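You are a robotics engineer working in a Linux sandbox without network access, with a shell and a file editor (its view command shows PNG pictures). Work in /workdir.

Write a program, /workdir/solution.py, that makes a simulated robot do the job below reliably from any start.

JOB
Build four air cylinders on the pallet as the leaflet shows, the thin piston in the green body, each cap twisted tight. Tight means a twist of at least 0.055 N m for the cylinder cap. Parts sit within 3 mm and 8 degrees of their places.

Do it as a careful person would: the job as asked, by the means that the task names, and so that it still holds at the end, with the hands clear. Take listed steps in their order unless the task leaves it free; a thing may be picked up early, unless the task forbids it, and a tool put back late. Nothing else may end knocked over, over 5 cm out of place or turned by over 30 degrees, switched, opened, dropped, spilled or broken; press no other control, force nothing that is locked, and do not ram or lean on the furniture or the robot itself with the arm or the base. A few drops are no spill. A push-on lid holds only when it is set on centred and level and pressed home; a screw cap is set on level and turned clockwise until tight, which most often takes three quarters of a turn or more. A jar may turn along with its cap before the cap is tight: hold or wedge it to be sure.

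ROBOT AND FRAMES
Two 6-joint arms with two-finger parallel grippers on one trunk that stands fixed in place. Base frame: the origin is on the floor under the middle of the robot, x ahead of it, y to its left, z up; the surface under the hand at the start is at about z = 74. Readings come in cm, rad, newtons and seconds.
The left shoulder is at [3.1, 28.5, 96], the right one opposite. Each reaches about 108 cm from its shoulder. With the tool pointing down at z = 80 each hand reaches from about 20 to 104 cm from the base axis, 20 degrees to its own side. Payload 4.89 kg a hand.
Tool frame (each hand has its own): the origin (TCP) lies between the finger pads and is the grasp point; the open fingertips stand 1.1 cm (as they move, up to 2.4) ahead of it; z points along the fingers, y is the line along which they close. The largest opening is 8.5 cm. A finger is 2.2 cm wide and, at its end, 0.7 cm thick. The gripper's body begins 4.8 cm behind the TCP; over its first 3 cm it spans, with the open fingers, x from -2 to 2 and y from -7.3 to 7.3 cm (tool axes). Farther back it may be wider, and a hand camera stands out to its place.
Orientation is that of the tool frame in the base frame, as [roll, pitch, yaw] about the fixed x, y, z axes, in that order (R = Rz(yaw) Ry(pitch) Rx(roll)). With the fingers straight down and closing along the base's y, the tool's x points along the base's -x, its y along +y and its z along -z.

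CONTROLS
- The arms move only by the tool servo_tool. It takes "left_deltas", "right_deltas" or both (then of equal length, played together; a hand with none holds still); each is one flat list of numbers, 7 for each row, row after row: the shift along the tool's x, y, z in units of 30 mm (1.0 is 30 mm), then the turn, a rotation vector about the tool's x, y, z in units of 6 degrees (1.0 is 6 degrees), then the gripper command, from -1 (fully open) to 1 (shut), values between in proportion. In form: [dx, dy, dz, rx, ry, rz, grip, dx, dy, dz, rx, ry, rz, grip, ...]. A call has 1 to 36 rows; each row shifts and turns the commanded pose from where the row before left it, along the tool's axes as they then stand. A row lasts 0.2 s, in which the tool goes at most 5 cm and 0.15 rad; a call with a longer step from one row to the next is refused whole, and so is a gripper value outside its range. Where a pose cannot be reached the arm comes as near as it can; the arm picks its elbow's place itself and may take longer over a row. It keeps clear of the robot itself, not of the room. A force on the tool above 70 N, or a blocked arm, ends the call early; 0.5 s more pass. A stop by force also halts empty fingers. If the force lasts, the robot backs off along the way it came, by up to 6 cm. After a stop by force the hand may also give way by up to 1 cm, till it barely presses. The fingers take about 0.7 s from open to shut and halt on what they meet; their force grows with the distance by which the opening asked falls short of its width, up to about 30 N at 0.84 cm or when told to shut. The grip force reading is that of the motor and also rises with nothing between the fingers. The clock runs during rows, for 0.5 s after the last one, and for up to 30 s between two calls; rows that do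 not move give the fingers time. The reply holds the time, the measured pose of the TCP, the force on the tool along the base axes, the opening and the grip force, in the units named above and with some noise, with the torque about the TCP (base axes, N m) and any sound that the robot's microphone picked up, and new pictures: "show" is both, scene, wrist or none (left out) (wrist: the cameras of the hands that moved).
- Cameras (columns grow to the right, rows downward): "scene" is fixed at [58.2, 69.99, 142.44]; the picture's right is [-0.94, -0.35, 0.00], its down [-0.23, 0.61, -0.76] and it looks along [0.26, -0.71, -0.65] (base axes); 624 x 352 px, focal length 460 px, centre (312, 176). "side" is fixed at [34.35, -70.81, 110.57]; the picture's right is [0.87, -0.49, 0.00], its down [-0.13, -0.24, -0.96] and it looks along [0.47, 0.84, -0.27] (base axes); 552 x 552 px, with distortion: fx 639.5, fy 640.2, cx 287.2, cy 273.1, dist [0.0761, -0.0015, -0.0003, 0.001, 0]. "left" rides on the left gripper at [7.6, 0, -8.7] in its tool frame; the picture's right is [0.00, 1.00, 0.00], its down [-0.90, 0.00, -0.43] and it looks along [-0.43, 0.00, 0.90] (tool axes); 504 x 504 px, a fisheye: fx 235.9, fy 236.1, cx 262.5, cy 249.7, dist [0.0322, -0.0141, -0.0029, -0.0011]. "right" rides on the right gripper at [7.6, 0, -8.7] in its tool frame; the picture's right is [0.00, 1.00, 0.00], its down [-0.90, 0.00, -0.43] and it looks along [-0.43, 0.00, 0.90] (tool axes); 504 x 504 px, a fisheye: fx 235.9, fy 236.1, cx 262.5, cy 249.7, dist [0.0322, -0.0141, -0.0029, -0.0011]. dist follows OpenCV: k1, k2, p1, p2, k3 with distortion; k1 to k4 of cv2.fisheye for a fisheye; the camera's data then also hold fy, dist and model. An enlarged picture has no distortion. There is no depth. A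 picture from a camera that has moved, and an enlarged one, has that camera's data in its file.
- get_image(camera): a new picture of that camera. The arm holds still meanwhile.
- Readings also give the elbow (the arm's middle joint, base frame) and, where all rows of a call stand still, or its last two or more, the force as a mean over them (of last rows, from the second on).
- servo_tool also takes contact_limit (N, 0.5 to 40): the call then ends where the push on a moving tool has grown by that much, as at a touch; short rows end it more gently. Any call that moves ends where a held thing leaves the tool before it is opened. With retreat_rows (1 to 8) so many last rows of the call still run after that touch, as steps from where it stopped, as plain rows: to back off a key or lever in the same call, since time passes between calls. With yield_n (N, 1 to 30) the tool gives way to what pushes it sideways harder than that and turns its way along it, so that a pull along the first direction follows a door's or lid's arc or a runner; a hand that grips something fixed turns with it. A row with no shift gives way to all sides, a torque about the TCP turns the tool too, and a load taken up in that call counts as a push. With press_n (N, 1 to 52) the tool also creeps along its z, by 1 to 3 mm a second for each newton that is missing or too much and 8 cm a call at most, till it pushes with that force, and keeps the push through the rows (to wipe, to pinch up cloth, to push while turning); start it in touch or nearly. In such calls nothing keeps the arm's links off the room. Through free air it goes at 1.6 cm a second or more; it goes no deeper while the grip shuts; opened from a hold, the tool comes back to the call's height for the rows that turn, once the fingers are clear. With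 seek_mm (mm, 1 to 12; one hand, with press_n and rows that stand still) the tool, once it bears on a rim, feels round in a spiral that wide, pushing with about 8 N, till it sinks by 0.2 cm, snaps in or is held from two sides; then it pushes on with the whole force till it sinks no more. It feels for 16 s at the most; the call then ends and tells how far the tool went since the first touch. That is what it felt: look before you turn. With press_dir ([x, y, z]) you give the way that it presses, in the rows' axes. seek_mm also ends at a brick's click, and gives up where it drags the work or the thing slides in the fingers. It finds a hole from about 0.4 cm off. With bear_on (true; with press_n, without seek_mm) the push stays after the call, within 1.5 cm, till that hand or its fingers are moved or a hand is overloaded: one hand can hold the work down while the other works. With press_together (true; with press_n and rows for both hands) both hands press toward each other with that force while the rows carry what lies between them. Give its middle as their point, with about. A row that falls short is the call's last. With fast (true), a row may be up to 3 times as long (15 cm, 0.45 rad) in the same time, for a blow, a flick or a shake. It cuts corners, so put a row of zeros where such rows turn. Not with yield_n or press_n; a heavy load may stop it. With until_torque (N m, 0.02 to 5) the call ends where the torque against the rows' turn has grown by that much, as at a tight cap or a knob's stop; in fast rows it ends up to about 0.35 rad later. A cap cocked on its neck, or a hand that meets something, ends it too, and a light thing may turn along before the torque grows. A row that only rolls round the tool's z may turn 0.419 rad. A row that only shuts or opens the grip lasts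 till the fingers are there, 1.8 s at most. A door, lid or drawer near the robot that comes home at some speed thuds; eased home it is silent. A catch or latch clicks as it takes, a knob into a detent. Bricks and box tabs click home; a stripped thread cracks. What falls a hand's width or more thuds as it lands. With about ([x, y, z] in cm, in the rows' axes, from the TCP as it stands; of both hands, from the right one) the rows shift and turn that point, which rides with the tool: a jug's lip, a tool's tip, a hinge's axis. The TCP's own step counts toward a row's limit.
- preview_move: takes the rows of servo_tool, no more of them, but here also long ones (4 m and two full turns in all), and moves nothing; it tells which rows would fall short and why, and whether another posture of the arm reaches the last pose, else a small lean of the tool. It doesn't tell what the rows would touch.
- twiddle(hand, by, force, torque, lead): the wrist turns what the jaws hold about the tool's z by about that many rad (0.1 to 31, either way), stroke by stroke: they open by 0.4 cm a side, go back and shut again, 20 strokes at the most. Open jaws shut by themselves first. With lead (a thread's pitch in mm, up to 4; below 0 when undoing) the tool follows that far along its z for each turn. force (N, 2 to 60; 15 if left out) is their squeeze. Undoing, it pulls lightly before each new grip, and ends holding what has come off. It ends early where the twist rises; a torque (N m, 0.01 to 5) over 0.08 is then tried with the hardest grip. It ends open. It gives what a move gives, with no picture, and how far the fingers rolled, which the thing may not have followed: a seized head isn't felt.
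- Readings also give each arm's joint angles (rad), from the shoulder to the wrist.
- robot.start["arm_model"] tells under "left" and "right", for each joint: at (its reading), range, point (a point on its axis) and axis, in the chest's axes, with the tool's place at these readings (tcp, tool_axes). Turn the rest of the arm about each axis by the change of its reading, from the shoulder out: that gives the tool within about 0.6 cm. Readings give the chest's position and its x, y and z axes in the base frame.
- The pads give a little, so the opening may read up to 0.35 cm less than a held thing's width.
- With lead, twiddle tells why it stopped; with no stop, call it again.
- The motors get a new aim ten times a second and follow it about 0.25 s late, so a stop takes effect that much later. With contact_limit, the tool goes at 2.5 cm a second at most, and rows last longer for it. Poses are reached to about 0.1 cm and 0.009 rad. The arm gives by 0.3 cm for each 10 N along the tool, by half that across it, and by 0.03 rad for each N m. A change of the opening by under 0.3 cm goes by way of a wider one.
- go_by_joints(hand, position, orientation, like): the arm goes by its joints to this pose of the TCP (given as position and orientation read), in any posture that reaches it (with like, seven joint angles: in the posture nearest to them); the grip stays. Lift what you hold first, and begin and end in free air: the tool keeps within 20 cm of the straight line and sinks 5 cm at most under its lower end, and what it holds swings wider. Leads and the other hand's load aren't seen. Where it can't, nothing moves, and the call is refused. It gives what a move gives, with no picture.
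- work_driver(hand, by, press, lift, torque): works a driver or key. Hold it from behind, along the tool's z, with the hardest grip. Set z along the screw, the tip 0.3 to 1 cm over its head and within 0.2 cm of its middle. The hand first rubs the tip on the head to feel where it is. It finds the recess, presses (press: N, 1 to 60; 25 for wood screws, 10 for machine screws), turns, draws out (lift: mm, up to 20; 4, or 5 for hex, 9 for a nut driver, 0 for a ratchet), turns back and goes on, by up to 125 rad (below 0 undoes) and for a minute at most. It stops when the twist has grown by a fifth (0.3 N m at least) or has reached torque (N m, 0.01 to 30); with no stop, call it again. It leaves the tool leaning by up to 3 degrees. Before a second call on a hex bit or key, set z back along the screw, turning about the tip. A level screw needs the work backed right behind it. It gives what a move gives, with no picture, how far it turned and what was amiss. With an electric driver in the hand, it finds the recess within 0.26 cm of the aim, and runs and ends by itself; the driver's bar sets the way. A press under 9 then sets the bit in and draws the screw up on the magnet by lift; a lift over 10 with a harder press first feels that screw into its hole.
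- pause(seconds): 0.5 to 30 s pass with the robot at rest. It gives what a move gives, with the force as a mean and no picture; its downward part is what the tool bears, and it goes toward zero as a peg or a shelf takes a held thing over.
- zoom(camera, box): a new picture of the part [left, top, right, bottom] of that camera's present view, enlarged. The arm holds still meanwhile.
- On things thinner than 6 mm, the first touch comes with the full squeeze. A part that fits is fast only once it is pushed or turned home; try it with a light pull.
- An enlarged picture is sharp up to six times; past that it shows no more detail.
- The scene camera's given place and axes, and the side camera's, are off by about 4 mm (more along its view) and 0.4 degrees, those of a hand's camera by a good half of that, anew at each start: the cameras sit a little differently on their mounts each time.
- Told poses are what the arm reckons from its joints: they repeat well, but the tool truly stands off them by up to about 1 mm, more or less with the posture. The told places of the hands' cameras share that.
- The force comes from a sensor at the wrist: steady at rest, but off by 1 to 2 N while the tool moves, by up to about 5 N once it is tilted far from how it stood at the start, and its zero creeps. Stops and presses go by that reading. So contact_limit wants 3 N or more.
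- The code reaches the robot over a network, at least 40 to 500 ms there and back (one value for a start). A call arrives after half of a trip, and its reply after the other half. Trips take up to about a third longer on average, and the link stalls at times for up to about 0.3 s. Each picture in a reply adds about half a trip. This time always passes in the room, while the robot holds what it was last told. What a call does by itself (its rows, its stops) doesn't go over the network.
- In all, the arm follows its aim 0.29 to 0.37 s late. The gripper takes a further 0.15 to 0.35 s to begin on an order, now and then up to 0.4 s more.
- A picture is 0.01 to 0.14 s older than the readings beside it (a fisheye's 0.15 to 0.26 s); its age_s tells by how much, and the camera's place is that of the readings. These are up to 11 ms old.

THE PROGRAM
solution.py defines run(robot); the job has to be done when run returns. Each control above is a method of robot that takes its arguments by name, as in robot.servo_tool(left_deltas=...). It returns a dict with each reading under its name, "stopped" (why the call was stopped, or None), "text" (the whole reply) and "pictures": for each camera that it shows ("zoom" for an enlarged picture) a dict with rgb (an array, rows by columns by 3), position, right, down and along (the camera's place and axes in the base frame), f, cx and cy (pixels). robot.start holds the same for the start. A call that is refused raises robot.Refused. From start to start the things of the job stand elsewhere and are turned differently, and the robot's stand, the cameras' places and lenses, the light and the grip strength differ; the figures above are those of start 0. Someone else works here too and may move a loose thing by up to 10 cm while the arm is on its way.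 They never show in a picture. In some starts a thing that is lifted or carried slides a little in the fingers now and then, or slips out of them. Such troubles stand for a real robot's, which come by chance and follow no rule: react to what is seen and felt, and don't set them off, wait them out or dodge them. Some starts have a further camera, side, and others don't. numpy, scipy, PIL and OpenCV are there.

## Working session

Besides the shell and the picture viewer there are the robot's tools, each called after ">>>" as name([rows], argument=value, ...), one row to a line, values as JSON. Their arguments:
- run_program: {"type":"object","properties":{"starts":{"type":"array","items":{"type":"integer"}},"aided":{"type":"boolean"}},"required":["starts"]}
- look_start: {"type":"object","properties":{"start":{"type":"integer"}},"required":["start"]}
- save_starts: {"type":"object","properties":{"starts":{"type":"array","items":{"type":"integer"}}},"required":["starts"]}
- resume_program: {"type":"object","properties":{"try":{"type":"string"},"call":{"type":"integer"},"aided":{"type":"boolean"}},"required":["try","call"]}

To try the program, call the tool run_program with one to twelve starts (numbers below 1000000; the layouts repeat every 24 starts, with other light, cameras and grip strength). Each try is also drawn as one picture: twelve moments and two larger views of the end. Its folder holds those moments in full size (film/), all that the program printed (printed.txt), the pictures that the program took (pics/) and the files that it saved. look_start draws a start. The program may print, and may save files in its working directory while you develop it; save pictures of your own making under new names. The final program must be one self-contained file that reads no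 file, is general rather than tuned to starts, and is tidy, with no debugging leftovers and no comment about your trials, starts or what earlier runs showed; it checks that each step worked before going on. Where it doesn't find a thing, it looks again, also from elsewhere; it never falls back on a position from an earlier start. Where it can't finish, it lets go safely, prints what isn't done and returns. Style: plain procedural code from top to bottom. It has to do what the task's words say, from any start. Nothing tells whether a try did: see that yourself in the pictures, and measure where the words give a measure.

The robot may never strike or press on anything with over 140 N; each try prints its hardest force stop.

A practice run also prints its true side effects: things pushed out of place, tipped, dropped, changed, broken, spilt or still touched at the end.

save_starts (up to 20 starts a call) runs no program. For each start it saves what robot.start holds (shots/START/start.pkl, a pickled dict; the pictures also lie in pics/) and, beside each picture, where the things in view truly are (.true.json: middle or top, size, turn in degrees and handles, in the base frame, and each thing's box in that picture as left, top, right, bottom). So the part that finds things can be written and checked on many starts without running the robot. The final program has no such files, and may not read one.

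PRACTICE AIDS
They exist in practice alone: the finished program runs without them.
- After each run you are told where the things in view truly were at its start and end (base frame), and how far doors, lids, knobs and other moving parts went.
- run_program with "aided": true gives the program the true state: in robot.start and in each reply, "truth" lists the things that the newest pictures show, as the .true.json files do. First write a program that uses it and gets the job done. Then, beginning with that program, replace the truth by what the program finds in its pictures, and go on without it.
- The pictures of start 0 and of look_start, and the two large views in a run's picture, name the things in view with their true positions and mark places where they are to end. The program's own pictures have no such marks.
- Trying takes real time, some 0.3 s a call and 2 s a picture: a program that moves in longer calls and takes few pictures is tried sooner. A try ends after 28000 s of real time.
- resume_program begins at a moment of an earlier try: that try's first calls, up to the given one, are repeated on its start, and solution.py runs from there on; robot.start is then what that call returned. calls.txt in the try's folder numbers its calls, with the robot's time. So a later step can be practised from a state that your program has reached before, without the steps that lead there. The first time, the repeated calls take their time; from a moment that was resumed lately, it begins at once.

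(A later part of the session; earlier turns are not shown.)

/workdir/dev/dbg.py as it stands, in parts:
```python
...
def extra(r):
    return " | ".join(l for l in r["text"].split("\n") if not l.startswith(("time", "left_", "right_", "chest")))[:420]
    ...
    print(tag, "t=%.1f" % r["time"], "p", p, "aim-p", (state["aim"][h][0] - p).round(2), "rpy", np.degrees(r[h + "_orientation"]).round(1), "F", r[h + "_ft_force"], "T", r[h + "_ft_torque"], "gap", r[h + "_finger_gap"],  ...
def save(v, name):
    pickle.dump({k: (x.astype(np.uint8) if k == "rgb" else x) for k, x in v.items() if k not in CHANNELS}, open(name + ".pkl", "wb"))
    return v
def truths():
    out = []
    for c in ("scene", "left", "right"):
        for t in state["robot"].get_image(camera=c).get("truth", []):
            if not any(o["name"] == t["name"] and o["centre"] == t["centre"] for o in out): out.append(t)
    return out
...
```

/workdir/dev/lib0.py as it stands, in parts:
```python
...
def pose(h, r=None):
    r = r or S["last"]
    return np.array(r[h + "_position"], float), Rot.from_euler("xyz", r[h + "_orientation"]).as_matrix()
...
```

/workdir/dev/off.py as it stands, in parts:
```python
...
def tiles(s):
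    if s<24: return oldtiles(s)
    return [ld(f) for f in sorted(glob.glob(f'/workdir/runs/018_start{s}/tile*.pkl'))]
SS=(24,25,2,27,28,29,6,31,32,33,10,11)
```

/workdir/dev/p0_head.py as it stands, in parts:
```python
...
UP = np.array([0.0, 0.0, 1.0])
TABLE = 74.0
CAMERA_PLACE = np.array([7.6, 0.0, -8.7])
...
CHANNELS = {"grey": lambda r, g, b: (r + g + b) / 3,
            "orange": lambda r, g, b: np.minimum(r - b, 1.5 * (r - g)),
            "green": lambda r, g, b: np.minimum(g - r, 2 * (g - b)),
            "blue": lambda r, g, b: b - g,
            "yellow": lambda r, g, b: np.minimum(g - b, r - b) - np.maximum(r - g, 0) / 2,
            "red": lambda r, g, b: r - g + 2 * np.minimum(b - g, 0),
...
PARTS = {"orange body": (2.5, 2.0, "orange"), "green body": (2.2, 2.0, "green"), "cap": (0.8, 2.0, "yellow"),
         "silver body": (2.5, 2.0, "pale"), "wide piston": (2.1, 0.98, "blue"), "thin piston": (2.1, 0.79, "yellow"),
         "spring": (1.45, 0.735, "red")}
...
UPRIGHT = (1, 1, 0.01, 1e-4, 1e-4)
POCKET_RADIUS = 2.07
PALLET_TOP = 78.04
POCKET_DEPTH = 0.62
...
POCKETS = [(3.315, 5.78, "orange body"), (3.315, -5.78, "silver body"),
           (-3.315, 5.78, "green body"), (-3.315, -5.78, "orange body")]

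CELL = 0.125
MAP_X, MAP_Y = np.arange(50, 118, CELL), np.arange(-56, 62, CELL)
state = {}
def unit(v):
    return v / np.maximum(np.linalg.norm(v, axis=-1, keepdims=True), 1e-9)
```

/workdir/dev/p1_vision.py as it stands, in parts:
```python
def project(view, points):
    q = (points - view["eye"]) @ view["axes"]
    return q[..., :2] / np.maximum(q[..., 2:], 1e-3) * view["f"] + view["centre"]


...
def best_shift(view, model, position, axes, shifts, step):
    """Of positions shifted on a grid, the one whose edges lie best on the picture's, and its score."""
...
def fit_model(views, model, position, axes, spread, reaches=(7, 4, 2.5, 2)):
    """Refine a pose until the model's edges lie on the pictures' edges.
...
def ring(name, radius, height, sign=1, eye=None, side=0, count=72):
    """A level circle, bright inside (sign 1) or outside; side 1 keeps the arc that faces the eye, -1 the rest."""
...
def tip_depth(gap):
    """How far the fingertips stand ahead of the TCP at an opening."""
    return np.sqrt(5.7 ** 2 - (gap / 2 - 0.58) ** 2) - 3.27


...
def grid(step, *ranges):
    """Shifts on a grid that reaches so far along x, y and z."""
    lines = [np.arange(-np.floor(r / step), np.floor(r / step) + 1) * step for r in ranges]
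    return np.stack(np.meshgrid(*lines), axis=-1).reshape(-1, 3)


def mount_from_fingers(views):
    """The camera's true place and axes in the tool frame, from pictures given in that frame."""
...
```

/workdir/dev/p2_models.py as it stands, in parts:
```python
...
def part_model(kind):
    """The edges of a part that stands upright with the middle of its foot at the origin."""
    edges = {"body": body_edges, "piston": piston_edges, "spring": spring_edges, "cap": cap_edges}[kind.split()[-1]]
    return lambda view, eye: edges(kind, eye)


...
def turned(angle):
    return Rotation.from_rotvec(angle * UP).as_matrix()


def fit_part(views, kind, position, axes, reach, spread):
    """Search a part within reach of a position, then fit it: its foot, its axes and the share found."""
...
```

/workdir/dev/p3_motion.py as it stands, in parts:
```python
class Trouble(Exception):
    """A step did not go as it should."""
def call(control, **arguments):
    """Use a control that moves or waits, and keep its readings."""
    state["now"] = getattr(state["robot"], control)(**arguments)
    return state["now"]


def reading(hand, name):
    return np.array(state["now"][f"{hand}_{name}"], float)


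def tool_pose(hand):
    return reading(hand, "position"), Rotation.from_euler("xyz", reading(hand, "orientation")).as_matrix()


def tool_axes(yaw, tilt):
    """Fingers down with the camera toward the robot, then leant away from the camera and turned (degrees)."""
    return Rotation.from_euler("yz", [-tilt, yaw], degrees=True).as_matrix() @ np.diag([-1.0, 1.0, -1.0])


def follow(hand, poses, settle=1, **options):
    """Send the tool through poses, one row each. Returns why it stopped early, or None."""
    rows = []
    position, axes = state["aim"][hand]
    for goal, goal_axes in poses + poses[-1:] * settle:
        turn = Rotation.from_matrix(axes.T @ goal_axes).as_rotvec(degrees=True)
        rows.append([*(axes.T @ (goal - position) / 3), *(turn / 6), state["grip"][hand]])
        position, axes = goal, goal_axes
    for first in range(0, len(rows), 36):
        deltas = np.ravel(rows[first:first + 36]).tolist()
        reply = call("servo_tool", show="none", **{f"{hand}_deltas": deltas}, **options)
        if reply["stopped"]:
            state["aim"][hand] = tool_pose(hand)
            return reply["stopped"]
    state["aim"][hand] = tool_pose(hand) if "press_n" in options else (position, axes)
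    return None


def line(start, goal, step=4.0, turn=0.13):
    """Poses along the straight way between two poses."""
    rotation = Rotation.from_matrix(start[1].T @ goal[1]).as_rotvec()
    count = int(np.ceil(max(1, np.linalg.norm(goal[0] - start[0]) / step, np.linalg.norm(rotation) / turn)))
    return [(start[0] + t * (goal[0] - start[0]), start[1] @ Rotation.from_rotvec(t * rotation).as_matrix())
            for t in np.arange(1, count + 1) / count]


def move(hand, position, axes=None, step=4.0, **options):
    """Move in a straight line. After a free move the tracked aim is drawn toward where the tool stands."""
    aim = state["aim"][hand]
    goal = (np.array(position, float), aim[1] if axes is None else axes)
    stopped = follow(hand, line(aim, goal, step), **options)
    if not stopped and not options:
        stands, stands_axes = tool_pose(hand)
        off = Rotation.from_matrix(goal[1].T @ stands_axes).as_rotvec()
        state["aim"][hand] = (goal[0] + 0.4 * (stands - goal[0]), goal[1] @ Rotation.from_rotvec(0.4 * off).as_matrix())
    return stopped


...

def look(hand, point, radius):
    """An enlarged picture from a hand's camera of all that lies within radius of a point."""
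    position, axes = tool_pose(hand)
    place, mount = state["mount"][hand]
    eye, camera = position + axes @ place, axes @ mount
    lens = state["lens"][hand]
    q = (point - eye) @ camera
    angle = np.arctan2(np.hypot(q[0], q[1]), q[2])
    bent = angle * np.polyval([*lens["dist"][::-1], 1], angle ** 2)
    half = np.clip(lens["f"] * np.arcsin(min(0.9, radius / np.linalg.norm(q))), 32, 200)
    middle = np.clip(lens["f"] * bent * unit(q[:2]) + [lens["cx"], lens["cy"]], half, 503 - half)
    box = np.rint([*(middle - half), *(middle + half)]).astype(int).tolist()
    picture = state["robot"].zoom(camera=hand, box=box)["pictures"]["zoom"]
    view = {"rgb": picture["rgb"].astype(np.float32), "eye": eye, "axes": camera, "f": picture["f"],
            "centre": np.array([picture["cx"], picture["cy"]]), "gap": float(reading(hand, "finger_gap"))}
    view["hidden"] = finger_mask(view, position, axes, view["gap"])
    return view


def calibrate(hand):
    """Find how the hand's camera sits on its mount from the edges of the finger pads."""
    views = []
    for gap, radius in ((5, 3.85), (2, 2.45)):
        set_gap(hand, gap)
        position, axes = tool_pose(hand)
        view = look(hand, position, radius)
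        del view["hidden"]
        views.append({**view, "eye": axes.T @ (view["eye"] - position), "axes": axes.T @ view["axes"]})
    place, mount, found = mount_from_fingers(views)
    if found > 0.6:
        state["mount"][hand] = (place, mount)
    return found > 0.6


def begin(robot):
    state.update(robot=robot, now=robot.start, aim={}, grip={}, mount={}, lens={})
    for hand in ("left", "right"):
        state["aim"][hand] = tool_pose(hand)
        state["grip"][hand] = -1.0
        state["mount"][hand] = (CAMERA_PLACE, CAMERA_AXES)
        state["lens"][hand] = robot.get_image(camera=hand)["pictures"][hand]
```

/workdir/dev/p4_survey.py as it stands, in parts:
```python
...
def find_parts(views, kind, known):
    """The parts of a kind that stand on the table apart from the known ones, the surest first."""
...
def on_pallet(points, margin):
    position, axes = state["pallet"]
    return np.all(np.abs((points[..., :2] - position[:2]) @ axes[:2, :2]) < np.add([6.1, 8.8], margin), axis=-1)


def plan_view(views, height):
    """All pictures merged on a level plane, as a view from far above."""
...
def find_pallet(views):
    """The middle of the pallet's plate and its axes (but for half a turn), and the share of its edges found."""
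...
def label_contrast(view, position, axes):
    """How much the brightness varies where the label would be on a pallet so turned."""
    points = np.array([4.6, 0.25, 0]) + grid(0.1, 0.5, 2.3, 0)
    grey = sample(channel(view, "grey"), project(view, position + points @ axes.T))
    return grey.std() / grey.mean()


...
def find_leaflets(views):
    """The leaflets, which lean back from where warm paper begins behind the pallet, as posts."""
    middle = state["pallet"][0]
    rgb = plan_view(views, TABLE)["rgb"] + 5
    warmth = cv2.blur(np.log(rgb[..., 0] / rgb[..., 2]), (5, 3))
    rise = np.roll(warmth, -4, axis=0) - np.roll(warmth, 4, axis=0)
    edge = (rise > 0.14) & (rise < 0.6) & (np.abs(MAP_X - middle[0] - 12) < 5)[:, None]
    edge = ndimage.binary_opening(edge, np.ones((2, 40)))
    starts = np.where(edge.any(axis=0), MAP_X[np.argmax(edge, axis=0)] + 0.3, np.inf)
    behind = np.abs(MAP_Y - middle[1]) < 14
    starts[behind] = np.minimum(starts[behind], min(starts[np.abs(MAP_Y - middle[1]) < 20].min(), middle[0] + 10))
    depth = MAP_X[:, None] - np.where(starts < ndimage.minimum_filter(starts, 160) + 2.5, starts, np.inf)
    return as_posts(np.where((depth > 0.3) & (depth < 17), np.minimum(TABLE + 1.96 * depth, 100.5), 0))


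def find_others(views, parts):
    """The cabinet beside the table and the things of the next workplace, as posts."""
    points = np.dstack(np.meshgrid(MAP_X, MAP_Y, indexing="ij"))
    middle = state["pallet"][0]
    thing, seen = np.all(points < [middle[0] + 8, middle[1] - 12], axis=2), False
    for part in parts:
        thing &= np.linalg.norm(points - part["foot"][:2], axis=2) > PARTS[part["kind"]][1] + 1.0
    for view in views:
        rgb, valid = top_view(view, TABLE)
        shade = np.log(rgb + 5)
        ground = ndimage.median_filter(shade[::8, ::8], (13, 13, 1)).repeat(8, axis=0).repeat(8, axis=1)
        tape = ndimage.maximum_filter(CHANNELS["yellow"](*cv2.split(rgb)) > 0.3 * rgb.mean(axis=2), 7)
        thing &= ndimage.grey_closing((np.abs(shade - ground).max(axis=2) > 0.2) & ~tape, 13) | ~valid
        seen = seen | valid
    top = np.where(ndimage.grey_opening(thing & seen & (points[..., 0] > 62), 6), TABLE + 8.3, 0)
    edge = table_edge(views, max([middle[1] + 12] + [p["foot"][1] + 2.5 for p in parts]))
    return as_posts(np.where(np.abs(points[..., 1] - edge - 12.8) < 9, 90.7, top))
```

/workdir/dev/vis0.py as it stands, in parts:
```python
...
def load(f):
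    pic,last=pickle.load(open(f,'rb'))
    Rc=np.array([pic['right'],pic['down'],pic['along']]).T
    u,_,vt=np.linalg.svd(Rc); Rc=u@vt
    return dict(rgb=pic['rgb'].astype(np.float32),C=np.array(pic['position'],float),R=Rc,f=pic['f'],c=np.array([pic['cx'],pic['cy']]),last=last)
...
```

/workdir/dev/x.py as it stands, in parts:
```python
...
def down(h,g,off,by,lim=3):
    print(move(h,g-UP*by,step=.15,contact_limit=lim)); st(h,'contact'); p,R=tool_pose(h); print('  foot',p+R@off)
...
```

View /tmp/m.png

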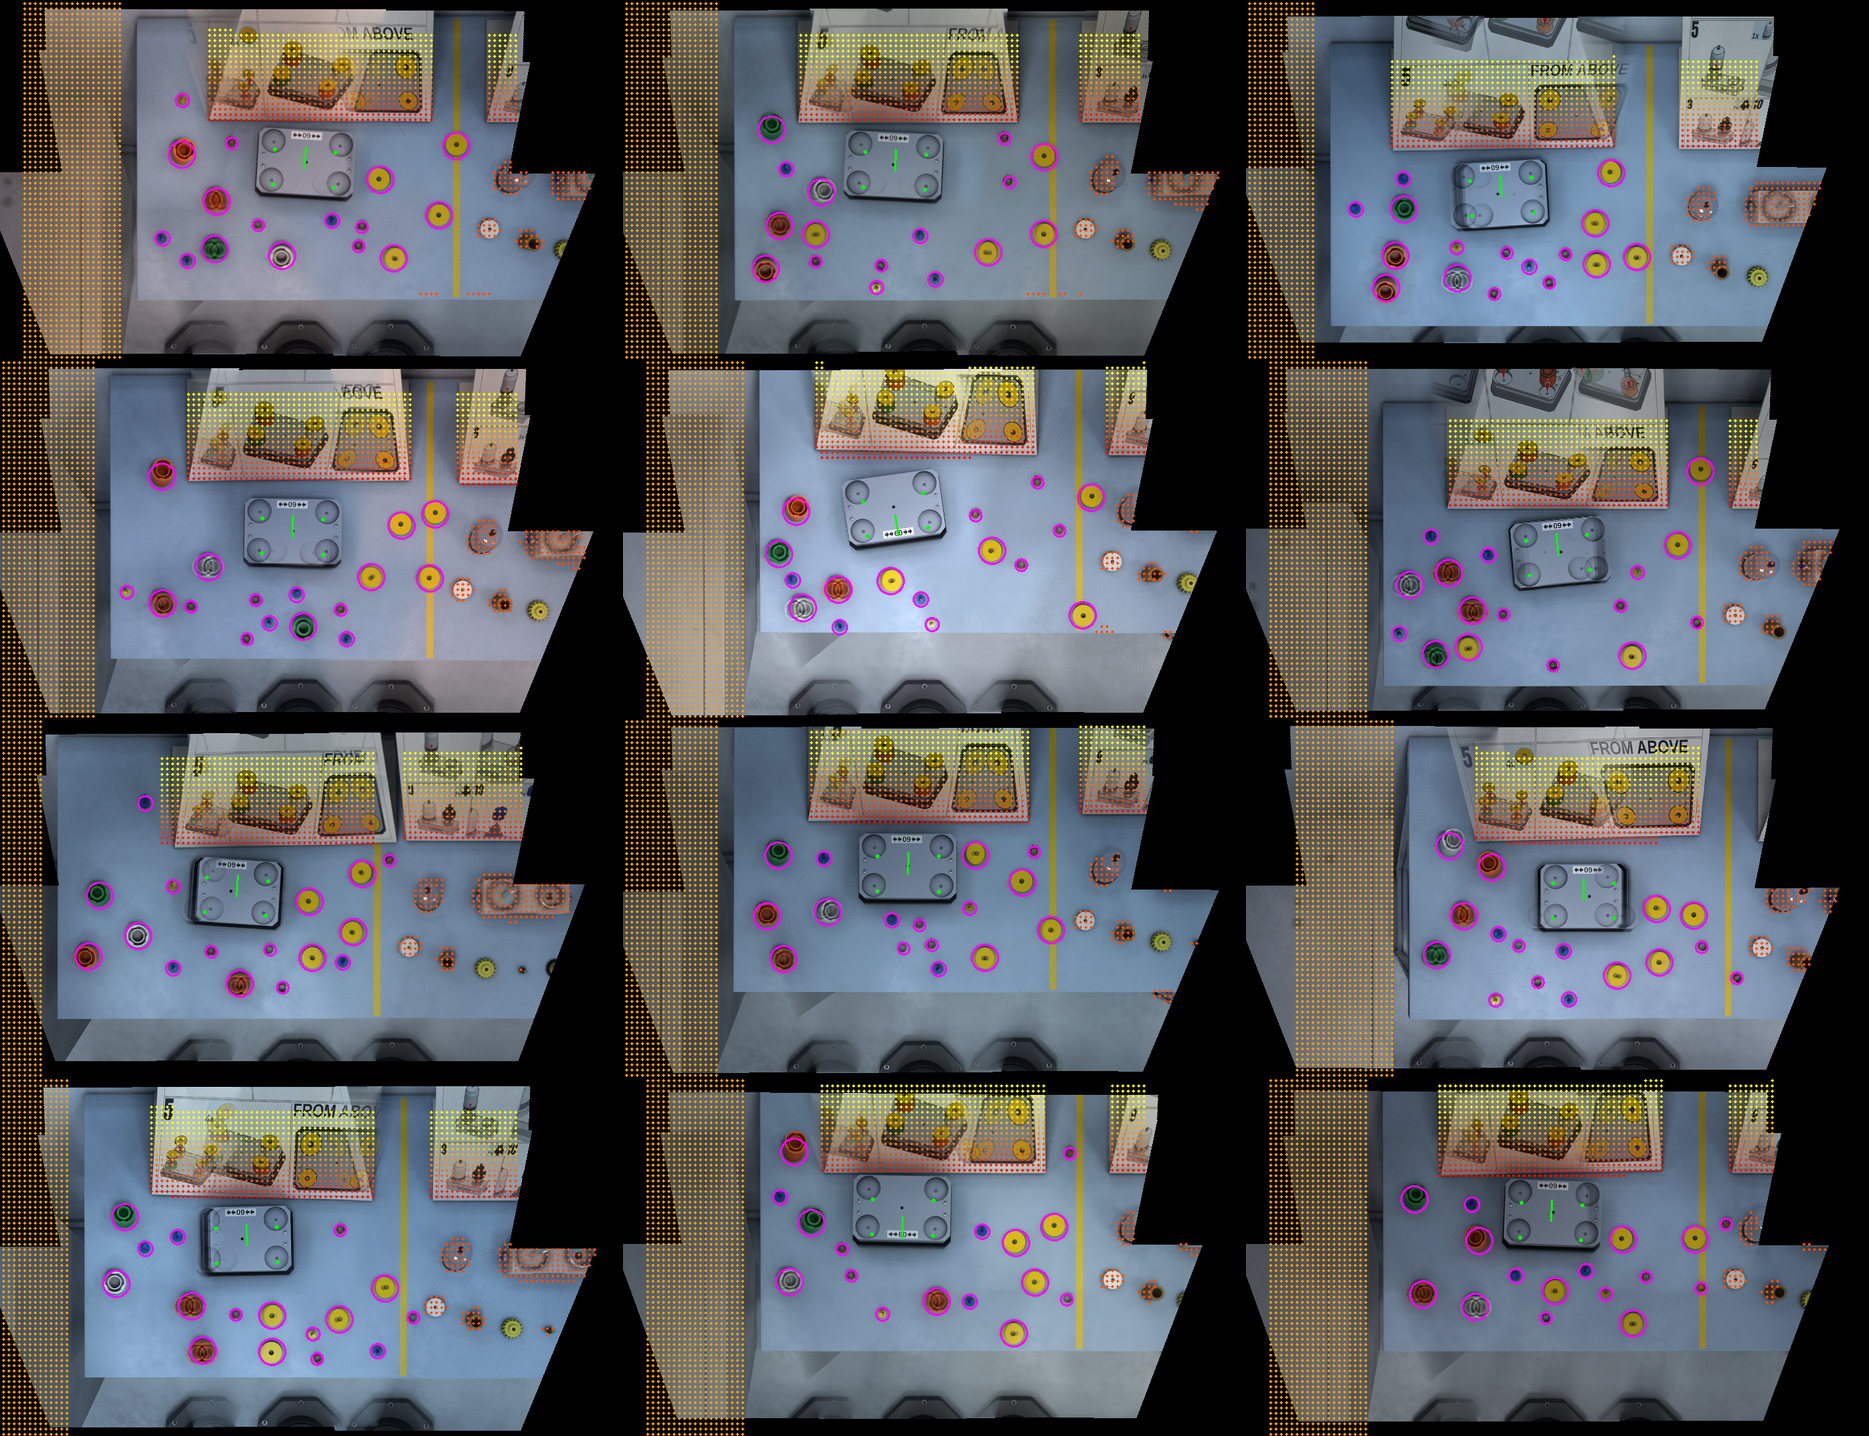

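```bash
cd /workdir/dev
python3 - <<'E'
s=open('p4_survey.py').read()
s=s.replace("middle[0] + 10))","middle[0] + 11))").replace("(points[..., 0] > 62), 6)","(points[..., 0] > 62), 10)")
open('p4_survey.py','w').write(s)

s=open('p0_head.py').read()
s=s.replace('''POCKET_RADIUS = 2.07''','''POCKET_RADIUS = 2.07''')
s=s.replace('''CELL = 0.125''','''# How each family is gripped: width (cm), squeeze beyond it (cm), and the steepest lean of the tool (degrees).
GRIPS = {"body": (4.0, 1.0, 30), "piston": (0.77, 0.77, 30), "spring": (1.47, 0.4, 30), "cap": (4.0, 1.0, 20)}
CAP_SKIRT = 0.37
TWIST = 0.08
GIVE = np.array([0.015, 0.015, 0.03])

SIDES = {"left": 1, "right": -1}
STRETCH = 81.2
CARRY_HEIGHT = 87.5
# The gripper's body, camera and last wrist joint as spheres in the tool frame: x, y, z, radius.
HAND_BODY = [(0, 0, -7.5, 2.7), (0, 0, -11.5, 4.3), (0, 0, -15, 4.3), (0, 0, -19, 4.3), (0, 0, -24.2, 5.0),
             (7.6, 0, -9.5, 2.8), (5, 0, -11.5, 2.5), (-4, 0, -11, 2.0)]

CELL = 0.125''')
s+='''def family(kind):
    return kind.split()[-1]


'''
open('p0_head.py','w').write(s)

s=open('p2_models.py').read()
s=s.replace("[kind.split()[-1]]","[family(kind)]")
open('p2_models.py','w').write(s)

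s=open('p3_motion.py').read()
a=s.index('    for first in range(0, len(rows), 36):'); b=s.index('def line(')
s=s[:a]+'''    for first in range(0, len(rows), 36):
        deltas = np.ravel(rows[first:first + 36]).tolist()
        stopped = call("servo_tool", show="none", **{f"{hand}_deltas": deltas}, **options)["stopped"]
        if stopped:
            break
    if stopped or "press_n" in options:
        position, axes = tool_pose(hand)
    if "press_n" in options:
        position = position - axes @ (GIVE * (axes.T @ reading(hand, "ft_force")))
    state["aim"][hand] = (position, axes)
    return stopped


'''+s[b:]
a=s.index('def move('); b=s.index('def look(')
s=s[:a]+'''def glide(hand, poses):
    """Follow poses through free air and check the arrival. The tracked aim is drawn toward the measured pose."""
    stopped = follow(hand, poses)
    (goal, goal_axes), (stands, axes) = poses[-1], tool_pose(hand)
    off = Rotation.from_matrix(goal_axes.T @ axes).as_rotvec()
    if stopped or np.linalg.norm(stands - goal) > 0.6 or np.linalg.norm(off) > 0.04:
        state["aim"][hand] = (stands, axes)
        note("glide failed", hand, stopped, goal, stands, off, extra(state["now"]))
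        raise Trouble(f"the {hand} hand did not arrive ({stopped or 'out of reach'})")
    state["aim"][hand] = (goal + 0.4 * (stands - goal), goal_axes @ Rotation.from_rotvec(0.4 * off).as_matrix())


def move(hand, position, axes=None, step=4.0):
    aim = state["aim"][hand]
    glide(hand, line(aim, (position, aim[1] if axes is None else axes), step))


def rise(hand, by):
    """Go straight up, and go on where the call ends because the fingers leave what they touched."""
    goal = (tool_pose(hand)[0] + by * UP, state["aim"][hand][1])
    for _ in range(3):
        if not follow(hand, line(state["aim"][hand], goal, 1.0)):
            break


def lower(hand, by, step=0.15):
    """Go slowly straight down. Returns whether something was touched on the way."""
    position, axes = state["aim"][hand]
    return bool(follow(hand, line((position, axes), (position - by * UP, axes), step), contact_limit=4))


def set_gap(hand, gap):
    grip = float(np.clip(1 - 2 * gap / 8.5, -1, 1))
    if grip != state["grip"][hand]:
        state["grip"][hand] = grip
        follow(hand, [state["aim"][hand]], settle=0)
        call("pause", seconds=1.0)
    return float(reading(hand, "finger_gap"))


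'''+s[b:]
s=s.replace('''    place, mount, found = mount_from_fingers(views)
''','''        note("calib gap", view["gap"], call("pause", seconds=0.5)[hand + "_finger_gap"])
    place, mount, found = mount_from_fingers(views)
    note("calib", hand, place - CAMERA_PLACE, found)
''')
s=s.replace('''    state.update(robot=robot, now=robot.start, aim={}, grip={}, mount={}, lens={})
    for hand in ("left", "right"):''','''    state.update(robot=robot, now=robot.start, aim={}, grip={}, mount={}, lens={}, held=None, hand=None,
                 parts=[], pockets=[], pallet=None, fixed=np.zeros((0, 4)))
    for hand in SIDES:''')
open('p3_motion.py','w').write(s)
E
cat > p5_plan.py <<'E'
def hand_spheres(gap):
    """The hand as spheres in the tool frame: x, y, z, radius."""
    tip, half = tip_depth(gap), gap / 2
    finger = [(half + 0.35, tip - 0.4, 0.4), (half + 0.35, tip - 1.5, 0.4), (half + 0.9, tip - 2.8, 0.6),
              (half + 1.6, tip - 4.3, 1.0), (half + 2.2, tip - 5.4, 1.2), (5.6, -7.5, 1.6)]
    return [(x, s * y, z, r) for y, z, r in finger for x in (-0.7, 0.7) for s in (-1, 1)] + HAND_BODY


def obstacles(spare=None):
    """All that stands in the way, as posts. What stands at the point spare is left out, and the pallet under it."""
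    things = [(*p["foot"][:2], PARTS[p["kind"]][1], TABLE + PARTS[p["kind"]][0]) for p in state["parts"]]
    things += [(*p["place"][:2], 2.0, PALLET_TOP + 2.4) for p in state["pockets"] if p["contents"]]
    things = [t for t in things if spare is None or np.hypot(t[0] - spare[0], t[1] - spare[1]) > 1]
    if state["pallet"] and (spare is None or not on_pallet(spare, 0)):
        position, axes = state["pallet"]
        things += [(*p[:2], 0.7, PALLET_TOP) for p in position + grid(0.9, 5.5, 8.2, 0) @ axes.T]
    return np.vstack([state["fixed"], *things])


def room(hand, poses, spheres, posts):
    """For each pose, how far (up to 3 cm) the arm stays from the posts and from the end of its reach."""
    positions, axes = (np.array(v) for v in zip(*poses))
    side = SIDES[hand]
    shoulder = np.array([6, 42 * side, 96])
    wrist = positions - 24.2 * axes[:, :, 2] - shoulder
    heading = np.arctan2(wrist[:, 1], wrist[:, 0]) + side * np.arcsin(13.4 / np.hypot(wrist[:, 0], wrist[:, 1]))
    outward = side * np.column_stack([-np.sin(heading), np.cos(heading), 0 * heading])
    wrist -= 10 * unit(np.cross(axes[:, :, 2], side * outward))
    least = np.minimum(STRETCH - np.linalg.norm(wrist + 13.4 * outward, axis=1), 3)
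    balls = [(positions + axes @ s[:3], s[3]) for s in np.array(spheres)]
    for centres, radius in balls + [(shoulder + wrist + d * outward, 6.5) for d in (0, 6, 12.7)]:
        low, high = centres.min(axis=0) - radius - 5, centres.max(axis=0) + radius + 5
        near = posts[np.all((posts[:, :2] > low[:2]) & (posts[:, :2] < high[:2]), axis=1) & (posts[:, 3] > low[2])]
        aside = np.maximum(np.linalg.norm(centres[:, None, :2] - near[:, :2], axis=2) - near[:, 2], 0)
        above = np.maximum(centres[:, 2:] - near[:, 3], 0)
        least = np.minimum(least, np.hypot(aside, above).min(axis=1, initial=99) - radius)
    return least


def tip_pose(tip, yaw, tilt, gap):
    """The tool's pose with the middle between its fingertips at a point."""
    axes = tool_axes(yaw, tilt)
    return tip - tip_depth(gap) * axes[:, 2], axes


def best_yaw(hand, tip, tilt, gap, hover, sweep=0):
    """The yaw that leaves the most room at a point and above it, also when turned on by sweep: (room, yaw)."""
    yaws = np.arange(-120 - sweep, 121, 10)
    poses = [tip_pose(tip + up * UP, yaw + turn, tilt, gap)
             for yaw in yaws for up in (0, hover) for turn in {0, sweep / 2, sweep}]
    rooms = room(hand, poses, hand_spheres(gap), obstacles(tip)).reshape(len(yaws), -1).min(axis=1)
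    best = np.argmax(np.minimum(rooms, 1.5) - 0.002 * np.abs(yaws + sweep / 2))
    return min(rooms[best], 1.5), yaws[best]


def travel(hand, position, axes):
    """Go to a pose at carrying height, by a way that is drawn back and up as far as the room requires."""
    start, gap = state["aim"][hand], float(reading(hand, "finger_gap"))
    spheres, ways = hand_spheres(gap) + [(0, 0, tip_depth(gap), min(gap / 2, 2))], []
    for limit, level in ((120, CARRY_HEIGHT), (86, CARRY_HEIGHT), (78, CARRY_HEIGHT), (70, CARRY_HEIGHT + 8)):
        first, last = (np.array([min(p[0], limit), p[1], max(p[2], level)]) for p in (start[0], position))
        ends = [np.arctan2(-a[0, 1], a[1, 1]) for a in (start[1], axes)]
        halfway = ((first + last) / 2, turned((ends[1] - ends[0]) / 2) @ start[1])
        stops = [start, (first, start[1]), halfway, (last, axes), (position, axes)]
        poses = [pose for a, b in zip(stops, stops[1:]) for pose in line(a, b, 3.0)]
        ways.append((min(room(hand, poses, spheres, obstacles()).min(), 1.0) - 0.05 * len(ways), poses))
    least, poses = max(ways, key=lambda way: way[0])
    note("  travel", hand, position.round(1), "ways", np.array([w[0] for w in ways]).round(1)) if least < 0.9 else None
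    glide(hand, poses)


def park(hand):
    travel(hand, np.array([52, 36 * SIDES[hand], 104.0]), tool_axes(0, 0))


def use(hand):
    """Make way for a hand: the one that worked before it goes aside."""
    if state["hand"] not in (hand, None):
        park(state["hand"])
    state["hand"] = hand


E
cat > p6_steps.py <<'E'
def overview(ys):
    """Pictures of the table from above, two from each of these places along it."""
    views = []
    for y in ys:
        hand = "left" if y > 0 else "right"
        use(hand)
        set_gap(hand, 8.5)
        axes = tool_axes(0, 5)
        travel(hand, np.array([76, y, 114]) - axes @ CAMERA_PLACE, axes)
        views += [look(hand, np.array([x, y, TABLE]), 15) for x in (70, 93)]
    note("overview", ys, [save(v, "tile") and 0 for v in views][0])
    return views


def contents_of(body):
    """What goes into a pocket, in its order."""
    return [body, "thin piston" if body == "green body" else "wide piston", "spring", "cap"]


def locate_pallet(views):
    """Find the pallet, which way round it stands, and so its pockets. Returns whether it was found."""
    position, axes, share = find_pallet(views)
    plan = plan_view(views, PALLET_TOP)
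    contrasts = [label_contrast(plan, position, axes @ turned(a)) for a in (0, np.pi)]
    note("pallet", position, share, contrasts)
    if share < 0.5 or max(contrasts) < 2 * min(contrasts):
        return False
    axes = axes @ turned(np.pi * np.argmax(contrasts))
    state["pallet"] = (position, axes)
    state["pockets"] = state["pockets"] or [{"wanted": contents_of(body), "contents": []} for _, _, body in POCKETS]
    for pocket, (x, y, _) in zip(state["pockets"], POCKETS):
        pocket["place"] = position + axes @ [x, y, 0]
    return True


def survey():
    """Find the pallet, the parts still needed and the obstacles; look again from elsewhere for what is missing."""
    views = []
    for ys in ((38, 14, -10, -32), (-42, -21, 2, 26, 46)):
        views += overview(ys)
        if not locate_pallet(views):
            continue
        needed = [kind for p in state["pockets"] for kind in p["wanted"][len(p["contents"]):]]
        state["leaflets"], state["parts"] = find_leaflets(views), []
        for kind in PARTS:
            if kind in needed:
                state["parts"] += find_parts(views, kind, state["parts"])[:needed.count(kind)]
        state["fixed"] = np.vstack([state["leaflets"], find_others(views, state["parts"])])
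        note("parts", " ".join("%s(%.0f,%.0f)" % (p["kind"][:4], *p["foot"][:2]) for p in state["parts"]))
        if len(state["parts"]) == len(needed):
            break
    if not state["pockets"]:
        raise Trouble("the pallet was not found")


def grip_height(kind, tilt):
    """How far above a part's foot the fingertips take it, so that their lower corners stay clear."""
    corner = 1.1 * np.sin(np.radians(tilt))
    height = PARTS[kind][0]
    return {"body": max(height - 1.4, POCKET_DEPTH + 0.25 + corner), "piston": height - 0.6,
            "spring": height - 0.5, "cap": 0.42 + 0.25 * corner}[family(kind)]


def mouth_of(pocket):
    """The middle of the opening that takes a pocket's next part."""
    height = PARTS[pocket["wanted"][0]][0] - POCKET_DEPTH if pocket["contents"] else 0
    return np.array([*pocket["place"][:2], PALLET_TOP + height])


def plan_carry(kind, start, goal):
    """The hand and lean that best serve a part at both places: (room, hand, tilt, first yaw, second yaw)."""
    plans = []
    for hand in SIDES:
        for tilt in range(0, GRIPS[family(kind)][2] + 1, 5):
            lift, gap = grip_height(kind, tilt) * UP, 2 * PARTS[kind][1] + 1.2
            (first, yaw), (second, end_yaw) = (best_yaw(hand, p + lift, tilt, gap, up) for p, up in ((start, 7), (goal, 4)))
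            least = min(first, second)
            merit = least + 0.2 * (first + second) - 0.02 * tilt + 0.002 * SIDES[hand] * (start[1] + goal[1])
            plans.append((merit, (least, hand, tilt, yaw, end_yaw)))
            if least >= 1.5:
                break
    return max(plans, key=lambda plan: plan[0])[1]


def free_spot():
    """A free place on the table before the pallet, where both hands reach."""
    middle, posts = state["pallet"][0], obstacles()
    places = np.array([middle[0] - 13, middle[1], TABLE]) + grid(1.0, 3, 22, 0)
    apart = (np.linalg.norm(places[:, None, :2] - posts[:, :2], axis=2) - posts[:, 2]).min(axis=1)
    return places[np.argmax(np.minimum(apart, 6) - 0.05 * np.abs(places[:, 1]))]


def pick(hand, part, yaw, tilt):
    """Take a part from the table and lift it."""
    kind, foot = part["kind"], part["foot"]
    height, radius, _ = PARTS[kind]
    width, squeeze, _ = GRIPS[family(kind)]
    lift = grip_height(kind, tilt) * UP
    set_gap(hand, 2 * radius + 1.2)
    travel(hand, *tip_pose(foot + lift + 7 * UP, yaw, tilt, width))
    for reach, above in ((1.0, height - lift[2] + 1.0), (0.2, 0.0)):
        view = look(hand, foot + 0.7 * height * UP, radius + reach + 0.9)
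        foot, _, share = fit_part([view], kind, foot, np.eye(3), reach, UPRIGHT)
        note("  see", kind, foot[:2], "%.2f" % share, save(view, "pick") and "")
        if share < LEAST_SHARE[family(kind)]:
            state["parts"] = [p for p in state["parts"] if p is not part]
            raise Trouble(f"the {kind} is not where it was")
        part["foot"] = foot
        aim, goal = state["aim"][hand], tip_pose(foot + lift + above * UP, yaw, tilt, width)
        if follow(hand, line(aim, goal, 0.5 if above else 0.3), contact_limit=4):
            note("  touch", tool_pose(hand)[0] - goal[0], reading(hand, "ft_force"))
            if np.linalg.norm(tool_pose(hand)[0] - goal[0]) > 0.2:
                raise Trouble(f"the hand touched something on its way to the {kind}")
    position, axes = tool_pose(hand)
    gap = set_gap(hand, width - squeeze)
    note("  gap", gap, reading(hand, "gripper_force"), "err", position - goal[0])
    state["parts"] = [p for p in state["parts"] if p is not part]
    if abs(gap - width) > 0.25:
        raise Trouble(f"the fingers missed the {kind}")
    state["held"] = {"kind": kind, "foot": axes.T @ (foot - position) * [1, 0, 1], "axes": axes.T}
    move(hand, position + 5 * UP, step=1.2)


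def held_foot(hand):
    position, axes = tool_pose(hand)
    return position + axes @ state["held"]["foot"]


def see_held(hand, view):
    """Measure how the part sits in the fingers, and hide it in the picture."""
    held = state["held"]
    height, radius, _ = PARTS[held["kind"]]
    position, axes = tool_pose(hand)
    foot, upright, share = fit_part([view], held["kind"], held_foot(hand), axes @ held["axes"], 0.2,
                                    (0.1, 0.1, 0.05, 0.03, 0.03))
    note("  held", foot - held_foot(hand), np.degrees(upright[:2, 2]).round(1), "%.2f" % share, "gap", view["gap"], end="")
    if share < LEAST_SHARE[family(held["kind"])]:
        raise Trouble(f"the {held['kind']} does not sit right in the fingers")
    held.update(foot=axes.T @ (foot - position), axes=axes.T @ upright)
    top = 0.45 if "piston" in held["kind"] else height
    outline = foot + np.vstack([ring("", radius + 0.06, z)[1] for z in (-0.03, top)]) @ upright.T
    cv2.fillConvexPoly(view["hidden"], cv2.convexHull(np.rint(project(view, outline)).astype(np.int32)), 255)


def see_mouth(view, pocket, reach):
    """Measure where a pocket, or the body in it, stands."""
    if pocket["contents"]:
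        place, _, share = fit_part([view], pocket["wanted"][0], pocket["place"] - POCKET_DEPTH * UP, np.eye(3), reach, UPRIGHT)
    else:
        place, _ = best_shift(view, pocket_model, pocket["place"], np.eye(3), grid(0.04, reach, reach, 0), 0.04)
        place, _, share = fit_model([view], pocket_model, place, np.eye(3), [*UPRIGHT, 1e-4])
    note("  mouth", (place - pocket["place"])[:2], "%.2f" % share)
    if share < 0.5:
        raise Trouble("the pocket is not where it was")
    pocket["place"] = np.array([*place[:2], PALLET_TOP])


def bring_over(hand, point, step):
    """Shift the hand so that the foot of the held part comes to a point."""
    move(hand, state["aim"][hand][0] + point - held_foot(hand), step=step)


def let_go(hand):
    set_gap(hand, float(reading(hand, "finger_gap")) + 1.0)
    state["held"] = None
    rise(hand, 4.5)


def insert(hand, pocket, yaw, tilt):
    """Lower the held part into a pocket or into the body there, aiming anew whenever it meets the rim."""
    kind = state["held"]["kind"]
    least, most = {"body": (POCKET_DEPTH - 0.2, POCKET_DEPTH + 0.3), "cap": (CAP_SKIRT - 0.17, CAP_SKIRT + 0.3)}.get(
        family(kind), (0.3, grip_height(kind, tilt) + 0.2))
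    axes = tool_axes(yaw, tilt)
    travel(hand, mouth_of(pocket) + 4 * UP - axes @ state["held"]["foot"], axes)
    for attempt in range(7):
        view = look(hand, (mouth_of(pocket) + held_foot(hand)) / 2 + 0.5 * UP, 3.2 if attempt else 4.2)
        note("", save(view, "ins") and "", end="")
        see_held(hand, view)
        see_mouth(view, pocket, 0.25 if attempt else 0.9)
        if attempt:
            for height in (0.35, 0.15, 0.3, 0.15):
                bring_over(hand, mouth_of(pocket) + height * UP, 0.3)
                note("   over", held_foot(hand) - mouth_of(pocket), end="")
                if height < 0.2 and np.linalg.norm((held_foot(hand) - mouth_of(pocket))[:2]) < 0.035:
                    break
            lower(hand, most + 0.15)
            note("\n  sunk", held_foot(hand) - mouth_of(pocket), reading(hand, "ft_force"))
            if (mouth_of(pocket) - held_foot(hand))[2] > least:
                break
        bring_over(hand, mouth_of(pocket) + 0.8 * UP, 1.0)
    else:
        raise Trouble(f"the {kind} would not go in")
    if kind == "cap":
        twist(hand, mouth_of(pocket), 25, 6)
    elif family(kind) != "body":
        rise(hand, 0.1)
    let_go(hand)
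    pocket["contents"].append(kind)
    note("", save(look(hand, mouth_of(pocket), 3.0), "done") and "", end="")


def set_down(hand, spot, yaw, tilt):
    """Stand the held part on the table."""
    kind, axes = state["held"]["kind"], tool_axes(yaw, tilt)
    travel(hand, spot + 4 * UP - axes @ state["held"]["foot"], axes)
    lower(hand, 3.3, 0.5) or lower(hand, 1.5)
    state["parts"].append({"kind": kind, "foot": np.array([*held_foot(hand)[:2], TABLE])})
    let_go(hand)


def torque_about(hand, point):
    """The torque (N m) on the tool about the upright through a point."""
    lever = (tool_pose(hand)[0] - point) / 100
    return (reading(hand, "ft_torque") + np.cross(lever, reading(hand, "ft_force")))[2]


def twist(hand, middle, degrees, force):
    """Press down and turn clockwise about the upright through middle. Returns the torque that is left standing."""
    push = {"press_n": force, "press_dir": unit(GIVE * -state["aim"][hand][1][2]).tolist()}
    follow(hand, [state["aim"][hand]], settle=8, **push)
    before = torque_about(hand, middle)
    note("  pressed", tool_pose(hand)[0], reading(hand, "ft_force"), "%.3f" % before, end="")
    (aim, axes), stands = state["aim"][hand], tool_pose(hand)[0]
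    turns = [turned(-a) for a in np.radians(np.arange(2.5, degrees + 1, 2.5))]
    stopped = follow(hand, [(middle + turn @ (stands - middle) + turn @ (aim - stands), turn @ axes) for turn in turns], settle=4, **push)
    note("  turned", tool_pose(hand)[0], reading(hand, "ft_force"), "%.3f" % torque_about(hand, middle), stopped)
    return torque_about(hand, middle) - before


def tighten(pocket):
    """Turn a cap home with the fingertips on its top: their push keeps the body from turning along."""
    top, gap, sweep = mouth_of(pocket) + (PARTS["cap"][0] - CAP_SKIRT) * UP, 2.3, 60
    plans = [(*best_yaw(hand, top, tilt, gap, 4, -sweep), hand, tilt) for hand in SIDES for tilt in range(0, 26, 5)]
    least, yaw, hand, tilt = max(plans, key=lambda p: p[0] - 0.03 * p[3] + 0.05 * (p[2] == state["hand"]))
    note("tighten", least, yaw, hand, tilt)
    use(hand)
    set_gap(hand, gap)
    for force in (42, 50, 50):
        position, axes = tip_pose(top, yaw, tilt, gap)
        position -= axes[:, 0] * (0.9 if tilt else 0)
        travel(hand, position + 4 * UP, axes)
        view = look(hand, top, 3.2)
        foot, upright, share = fit_part([view], "cap", top - PARTS["cap"][0] * UP, np.eye(3), 0.5, (1, 1, 0.5, 0.05, 0.05))
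        note("  cap", foot + PARTS["cap"][0] * UP - top, np.degrees(upright[:2, 2]).round(1), "%.2f" % share, save(view, "cap") and "")
        shift = (foot - top) * [1, 1, 0]
        move(hand, position + shift + 0.7 * UP, step=1.5)
        if not lower(hand, 1.3):
            raise Trouble("the fingertips found no cap")
        note("  touch", tool_pose(hand)[0] - position)
        torque = twist(hand, top + shift, sweep, force)
        rise(hand, 4)
        if torque > TWIST:
            pocket["tight"] = True
            return
    raise Trouble("the cap did not come tight")


def add_part(pocket, kind):
    """Fetch a part and put it in, by way of the table where no one hand serves both places."""
    if not any(p["kind"] == kind for p in state["parts"]):
        survey()
    for _ in range(2):
        part = max((p for p in state["parts"] if p["kind"] == kind), key=lambda p: p["foot"][1], default=None)
        if part is None:
            raise Trouble(f"no {kind} was found")
        plan, spot = plan_carry(kind, part["foot"], mouth_of(pocket)), None
        if plan[0] < 0.5:
            detour = plan_carry(kind, part["foot"], free_spot())
            if detour[0] > plan[0] + 0.3 and plan_carry(kind, free_spot(), mouth_of(pocket))[0] > plan[0] + 0.3:
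                plan, spot = detour, free_spot()
        least, hand, tilt, yaw, end_yaw = plan
        note("ADD", kind, part["foot"][:2].round(1), "->", mouth_of(pocket)[:2].round(1), "room %.1f" % least, hand, "tilt", tilt, "yaws", yaw, end_yaw, "via", spot, "t", state["now"]["time"])
        if least < -0.3:
            raise Trouble(f"the {kind} cannot be reached")
        use(hand)
        pick(hand, part, yaw, tilt)
        if spot is None:
            return insert(hand, pocket, end_yaw, tilt)
        set_down(hand, spot, end_yaw, tilt)
    raise Trouble(f"the {kind} cannot be brought to its pocket")


def recover():
    """After a failed step: go up, and stand what the hand still holds on the table."""
    hand, held = state["hand"], state["held"]
    if held and abs(reading(hand, "finger_gap") - GRIPS[family(held["kind"])][0]) < 0.3:
        rise(hand, max(0, CARRY_HEIGHT - 2 - tool_pose(hand)[0][2]))
        spot, tilt = free_spot(), np.degrees(np.arcsin(-state["aim"][hand][1][2, 0]))
        set_down(hand, spot, best_yaw(hand, spot + UP, tilt, 5.2, 4)[1], tilt)
    else:
        state["held"] = None
        set_gap(hand, max(float(reading(hand, "finger_gap")), 5.2))
        rise(hand, max(0, CARRY_HEIGHT - 2 - tool_pose(hand)[0][2]))


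def persist(step, *arguments):
    """Do a step, and try it again after trouble."""
    for attempt in range(5):
        try:
            return step(*arguments)
        except Trouble as trouble:
            print(f"Trouble: {trouble}.")
            note("", snap("trouble"), end="")
            recover()
    raise Trouble("one step failed again and again")


E
cat > p7_run.py <<'E'
def run(robot):
    begin(robot)
    try:
        for hand in SIDES:
            use(hand)
            for y in (20, 12, 28):
                travel(hand, np.array([60, y * SIDES[hand], 102.0]), tool_axes(0, 0))
                if calibrate(hand):
                    break
        survey()
        for layer in range(4):
            for pocket in sorted(state["pockets"], key=lambda p: -p["place"][1]):
                persist(add_part, pocket, pocket["wanted"][layer])
                if layer == 3:
                    persist(tighten, pocket)
    except Trouble as trouble:
        print(f"Not done: {trouble}.")
    park(state["hand"])


E
python3 - <<'E'
s=open('p0_head.py').read()
s=s.replace("CAP_SKIRT =",'LEAST_SHARE = {"body": 0.45, "piston": 0.55, "spring": 0.42, "cap": 0.55}\nCAP_SKIRT =')
open('p0_head.py','w').write(s)
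s=open('dbg.py').read()
a=s.index('def save('); b=s.index('def truths(')
s=s[:a]+'''COUNT=[0]
def note(*a, **k): print(*[x for x in a if not (isinstance(x, str) and x == "")], **k)
def save(v, name):
    COUNT[0]+=1
    d={k: (x.astype(np.uint8) if k == "rgb" else x) for k, x in v.items() if k not in CHANNELS}
    d["meta"]=dict(hand=state.get("hand"), held=state.get("held"), pose=tool_pose(state["hand"]) if state.get("hand") else None, pockets=state.get("pockets"), parts=state.get("parts"), time=state["now"]["time"])
    pickle.dump(d, open("%03d_%s.pkl" % (COUNT[0], name), "wb"))
    print("#%d" % COUNT[0], end=" ") if name != "tile" else None
    return v
def snap(name):
    for c in ("scene", state["hand"]):
        r = state["robot"].get_image(camera=c); COUNT[0]+=1
        cv2.imwrite("%03d_%s_%s.png" % (COUNT[0], name, c), r["pictures"][c]["rgb"][..., ::-1])
    return "#%d" % COUNT[0]
'''+s[b:]
open('dbg.py','w').write(s)
E
./mk2.sh; cat > t12.py <<'E'
from off import *
import time
def note(*a,**k): print(*a,**k)
import off
def prep(s):
    V=tiles(s); state.update(parts=[],pockets=[],pallet=None,hand=None)
    off.note=lambda *a,**k:None
    locate_pallet(V)
    needed=[k for p in state['pockets'] for k in p['wanted']]
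    state['leaflets']=find_leaflets(V)
    for kind in PARTS: state['parts']+=find_parts(V,kind,state['parts'])[:needed.count(kind)]
    state['fixed']=np.vstack([state['leaflets'],find_others(V,state['parts'])])
    return dict(state)
def one(s):
    f='/workdir/dev/cache_%d.pkl'%s
    if not os.path.exists(f): pickle.dump(prep(s),open(f,'wb'))
    state.update(pickle.load(open(f,'rb'))); out='%d:'%s; t0=time.time()
    for layer in range(4):
        for pocket in sorted(state['pockets'],key=lambda p:-p['place'][1]):
            kind=pocket['wanted'][layer]; part=max((p for p in state['parts'] if p['kind']==kind),key=lambda p:p['foot'][1])
            pl=plan_carry(kind,part['foot'],mouth_of(pocket))
            out+=' %s%s%d'%(kind[:2],pl[1][0].upper(),pl[2])+('' if pl[0]>1.2 else '[%.1f %d %d (%.0f,%.0f)]'%(pl[0],pl[3],pl[4],*part['foot'][:2]))
            state['parts']=[p for p in state['parts'] if p is not part]; pocket['contents'].append(kind)
            if layer==3:
                top=mouth_of(pocket)+.43*UP
                plans=[(*best_yaw(h,top,t,2.3,4,-60),h,t) for h in SIDES for t in range(0,26,5)]
                l,y,h,t=max(plans,key=lambda p:p[0]-.03*p[3]); out+='/%s%d'%(h[0],t)+('' if l>1.2 else '[%.1f]'%l)
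    return out+' %.0fs'%(time.time()-t0)
if __name__=='__main__':
    from multiprocessing import Pool
    for l in Pool(2).imap(one,SS): print(l)
E
time python3 t12.py
```

```text
24: grL0 orL0 orL0 siL10 thL15 wiL5 wiL0 wiR10 spL0 spL5 spR0 spR10 caR10/l0 caL5/l5 caR0/l0 caR10/r10 2s
25: grL0 orL0 orL0 siL5 thL0 wiL0 wiL0 wiL5 spL0 spL0 spR5 spL10 caL0/l0 caL0/l0 caR0/l0 caR15/l5 2s
2: orL0 grL0 siL0 orL0 wiL0 thL0 wiL0 wiL0 spL0 spL0 spL0 spL0 caL0/l0 caL0/l0 caL10/l0 caR0/l0 1s
27: grL0 orL5 orL0 siL5 thL10 wiL0 wiL0 wiL5 spL0 spL0 spL0 spL5 caL0/l0 caR20/l0 caR0/l0 caR10/l5 1s
28: orL0 siL0 grL10 orL0 wiL0 wiL0 thL15 wiL0 spL15 spL5 spR20 spR10 caL0/l0 caL5/l0 caL10/l15 caR10/l0 2s
29: orL0 grL0 siL5 orL0 wiL10 thR0 wiL5 wiL0 spL0 spL0 spR0 spR0 caL0/l0 caR0/l0 caR0/r0 caR5[-0.6 -50 0 (97,-24)]/l0 1s
6: grL0 orL0 orL0 siL0 thL0 wiL25[0.8 -60 0 (102,34)] wiL0 wiL0 spL0 spL0 spL0 spR20 caL0/l0 caL0/l0 caL0/l0 caL15/l0 2s
31: grL0 orL5 orL0 siL15 thL0 wiL5 wiL0 wiL15 spL0 spL5 spL0 spR20 caR20/l0 caL5/l5 caR5/l0 caL15/l15 2s
32: orL0 grL0 siL10[1.0 -10 -30 (94,23)] orL0 wiL5 thL0 wiR0 wiR0 spL0 spL0 spR0 spR0 caL0/l0 caR0/l0 caR0/r0 caR0/l0 1s
33: orL0 grL0 siL0 orL0 wiL0 thL0 wiL5 wiL0 spL0 spL0 spL10 spR10 caL0/l0 caL0/l0 caL5/l5 caL0/l0 2s
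10: siL0 orL20[-0.2 -30 0 (104,30)] orL5 grL20 wiL5 wiL10 wiR10 thL20 spL0 spL10 spR10 spR30[1.0 20 0 (103,-23)] caL0/l0 caL20/l10 caR10/l5 caR20[0.6 0 30 (90,-20)]/l20 2s
11: grL0 orL10 orL5 siL20 thL0 wiL10 wiR5 wiR20 spL0 spL10 spR5 spR20 caL0/l0 caL15[0.7 -70 0 (87,-9)]/l15 caR5/r5 caR20/r20 2s
real	2m7.199s
user	3m45.722s
sys	0m4.734s
```

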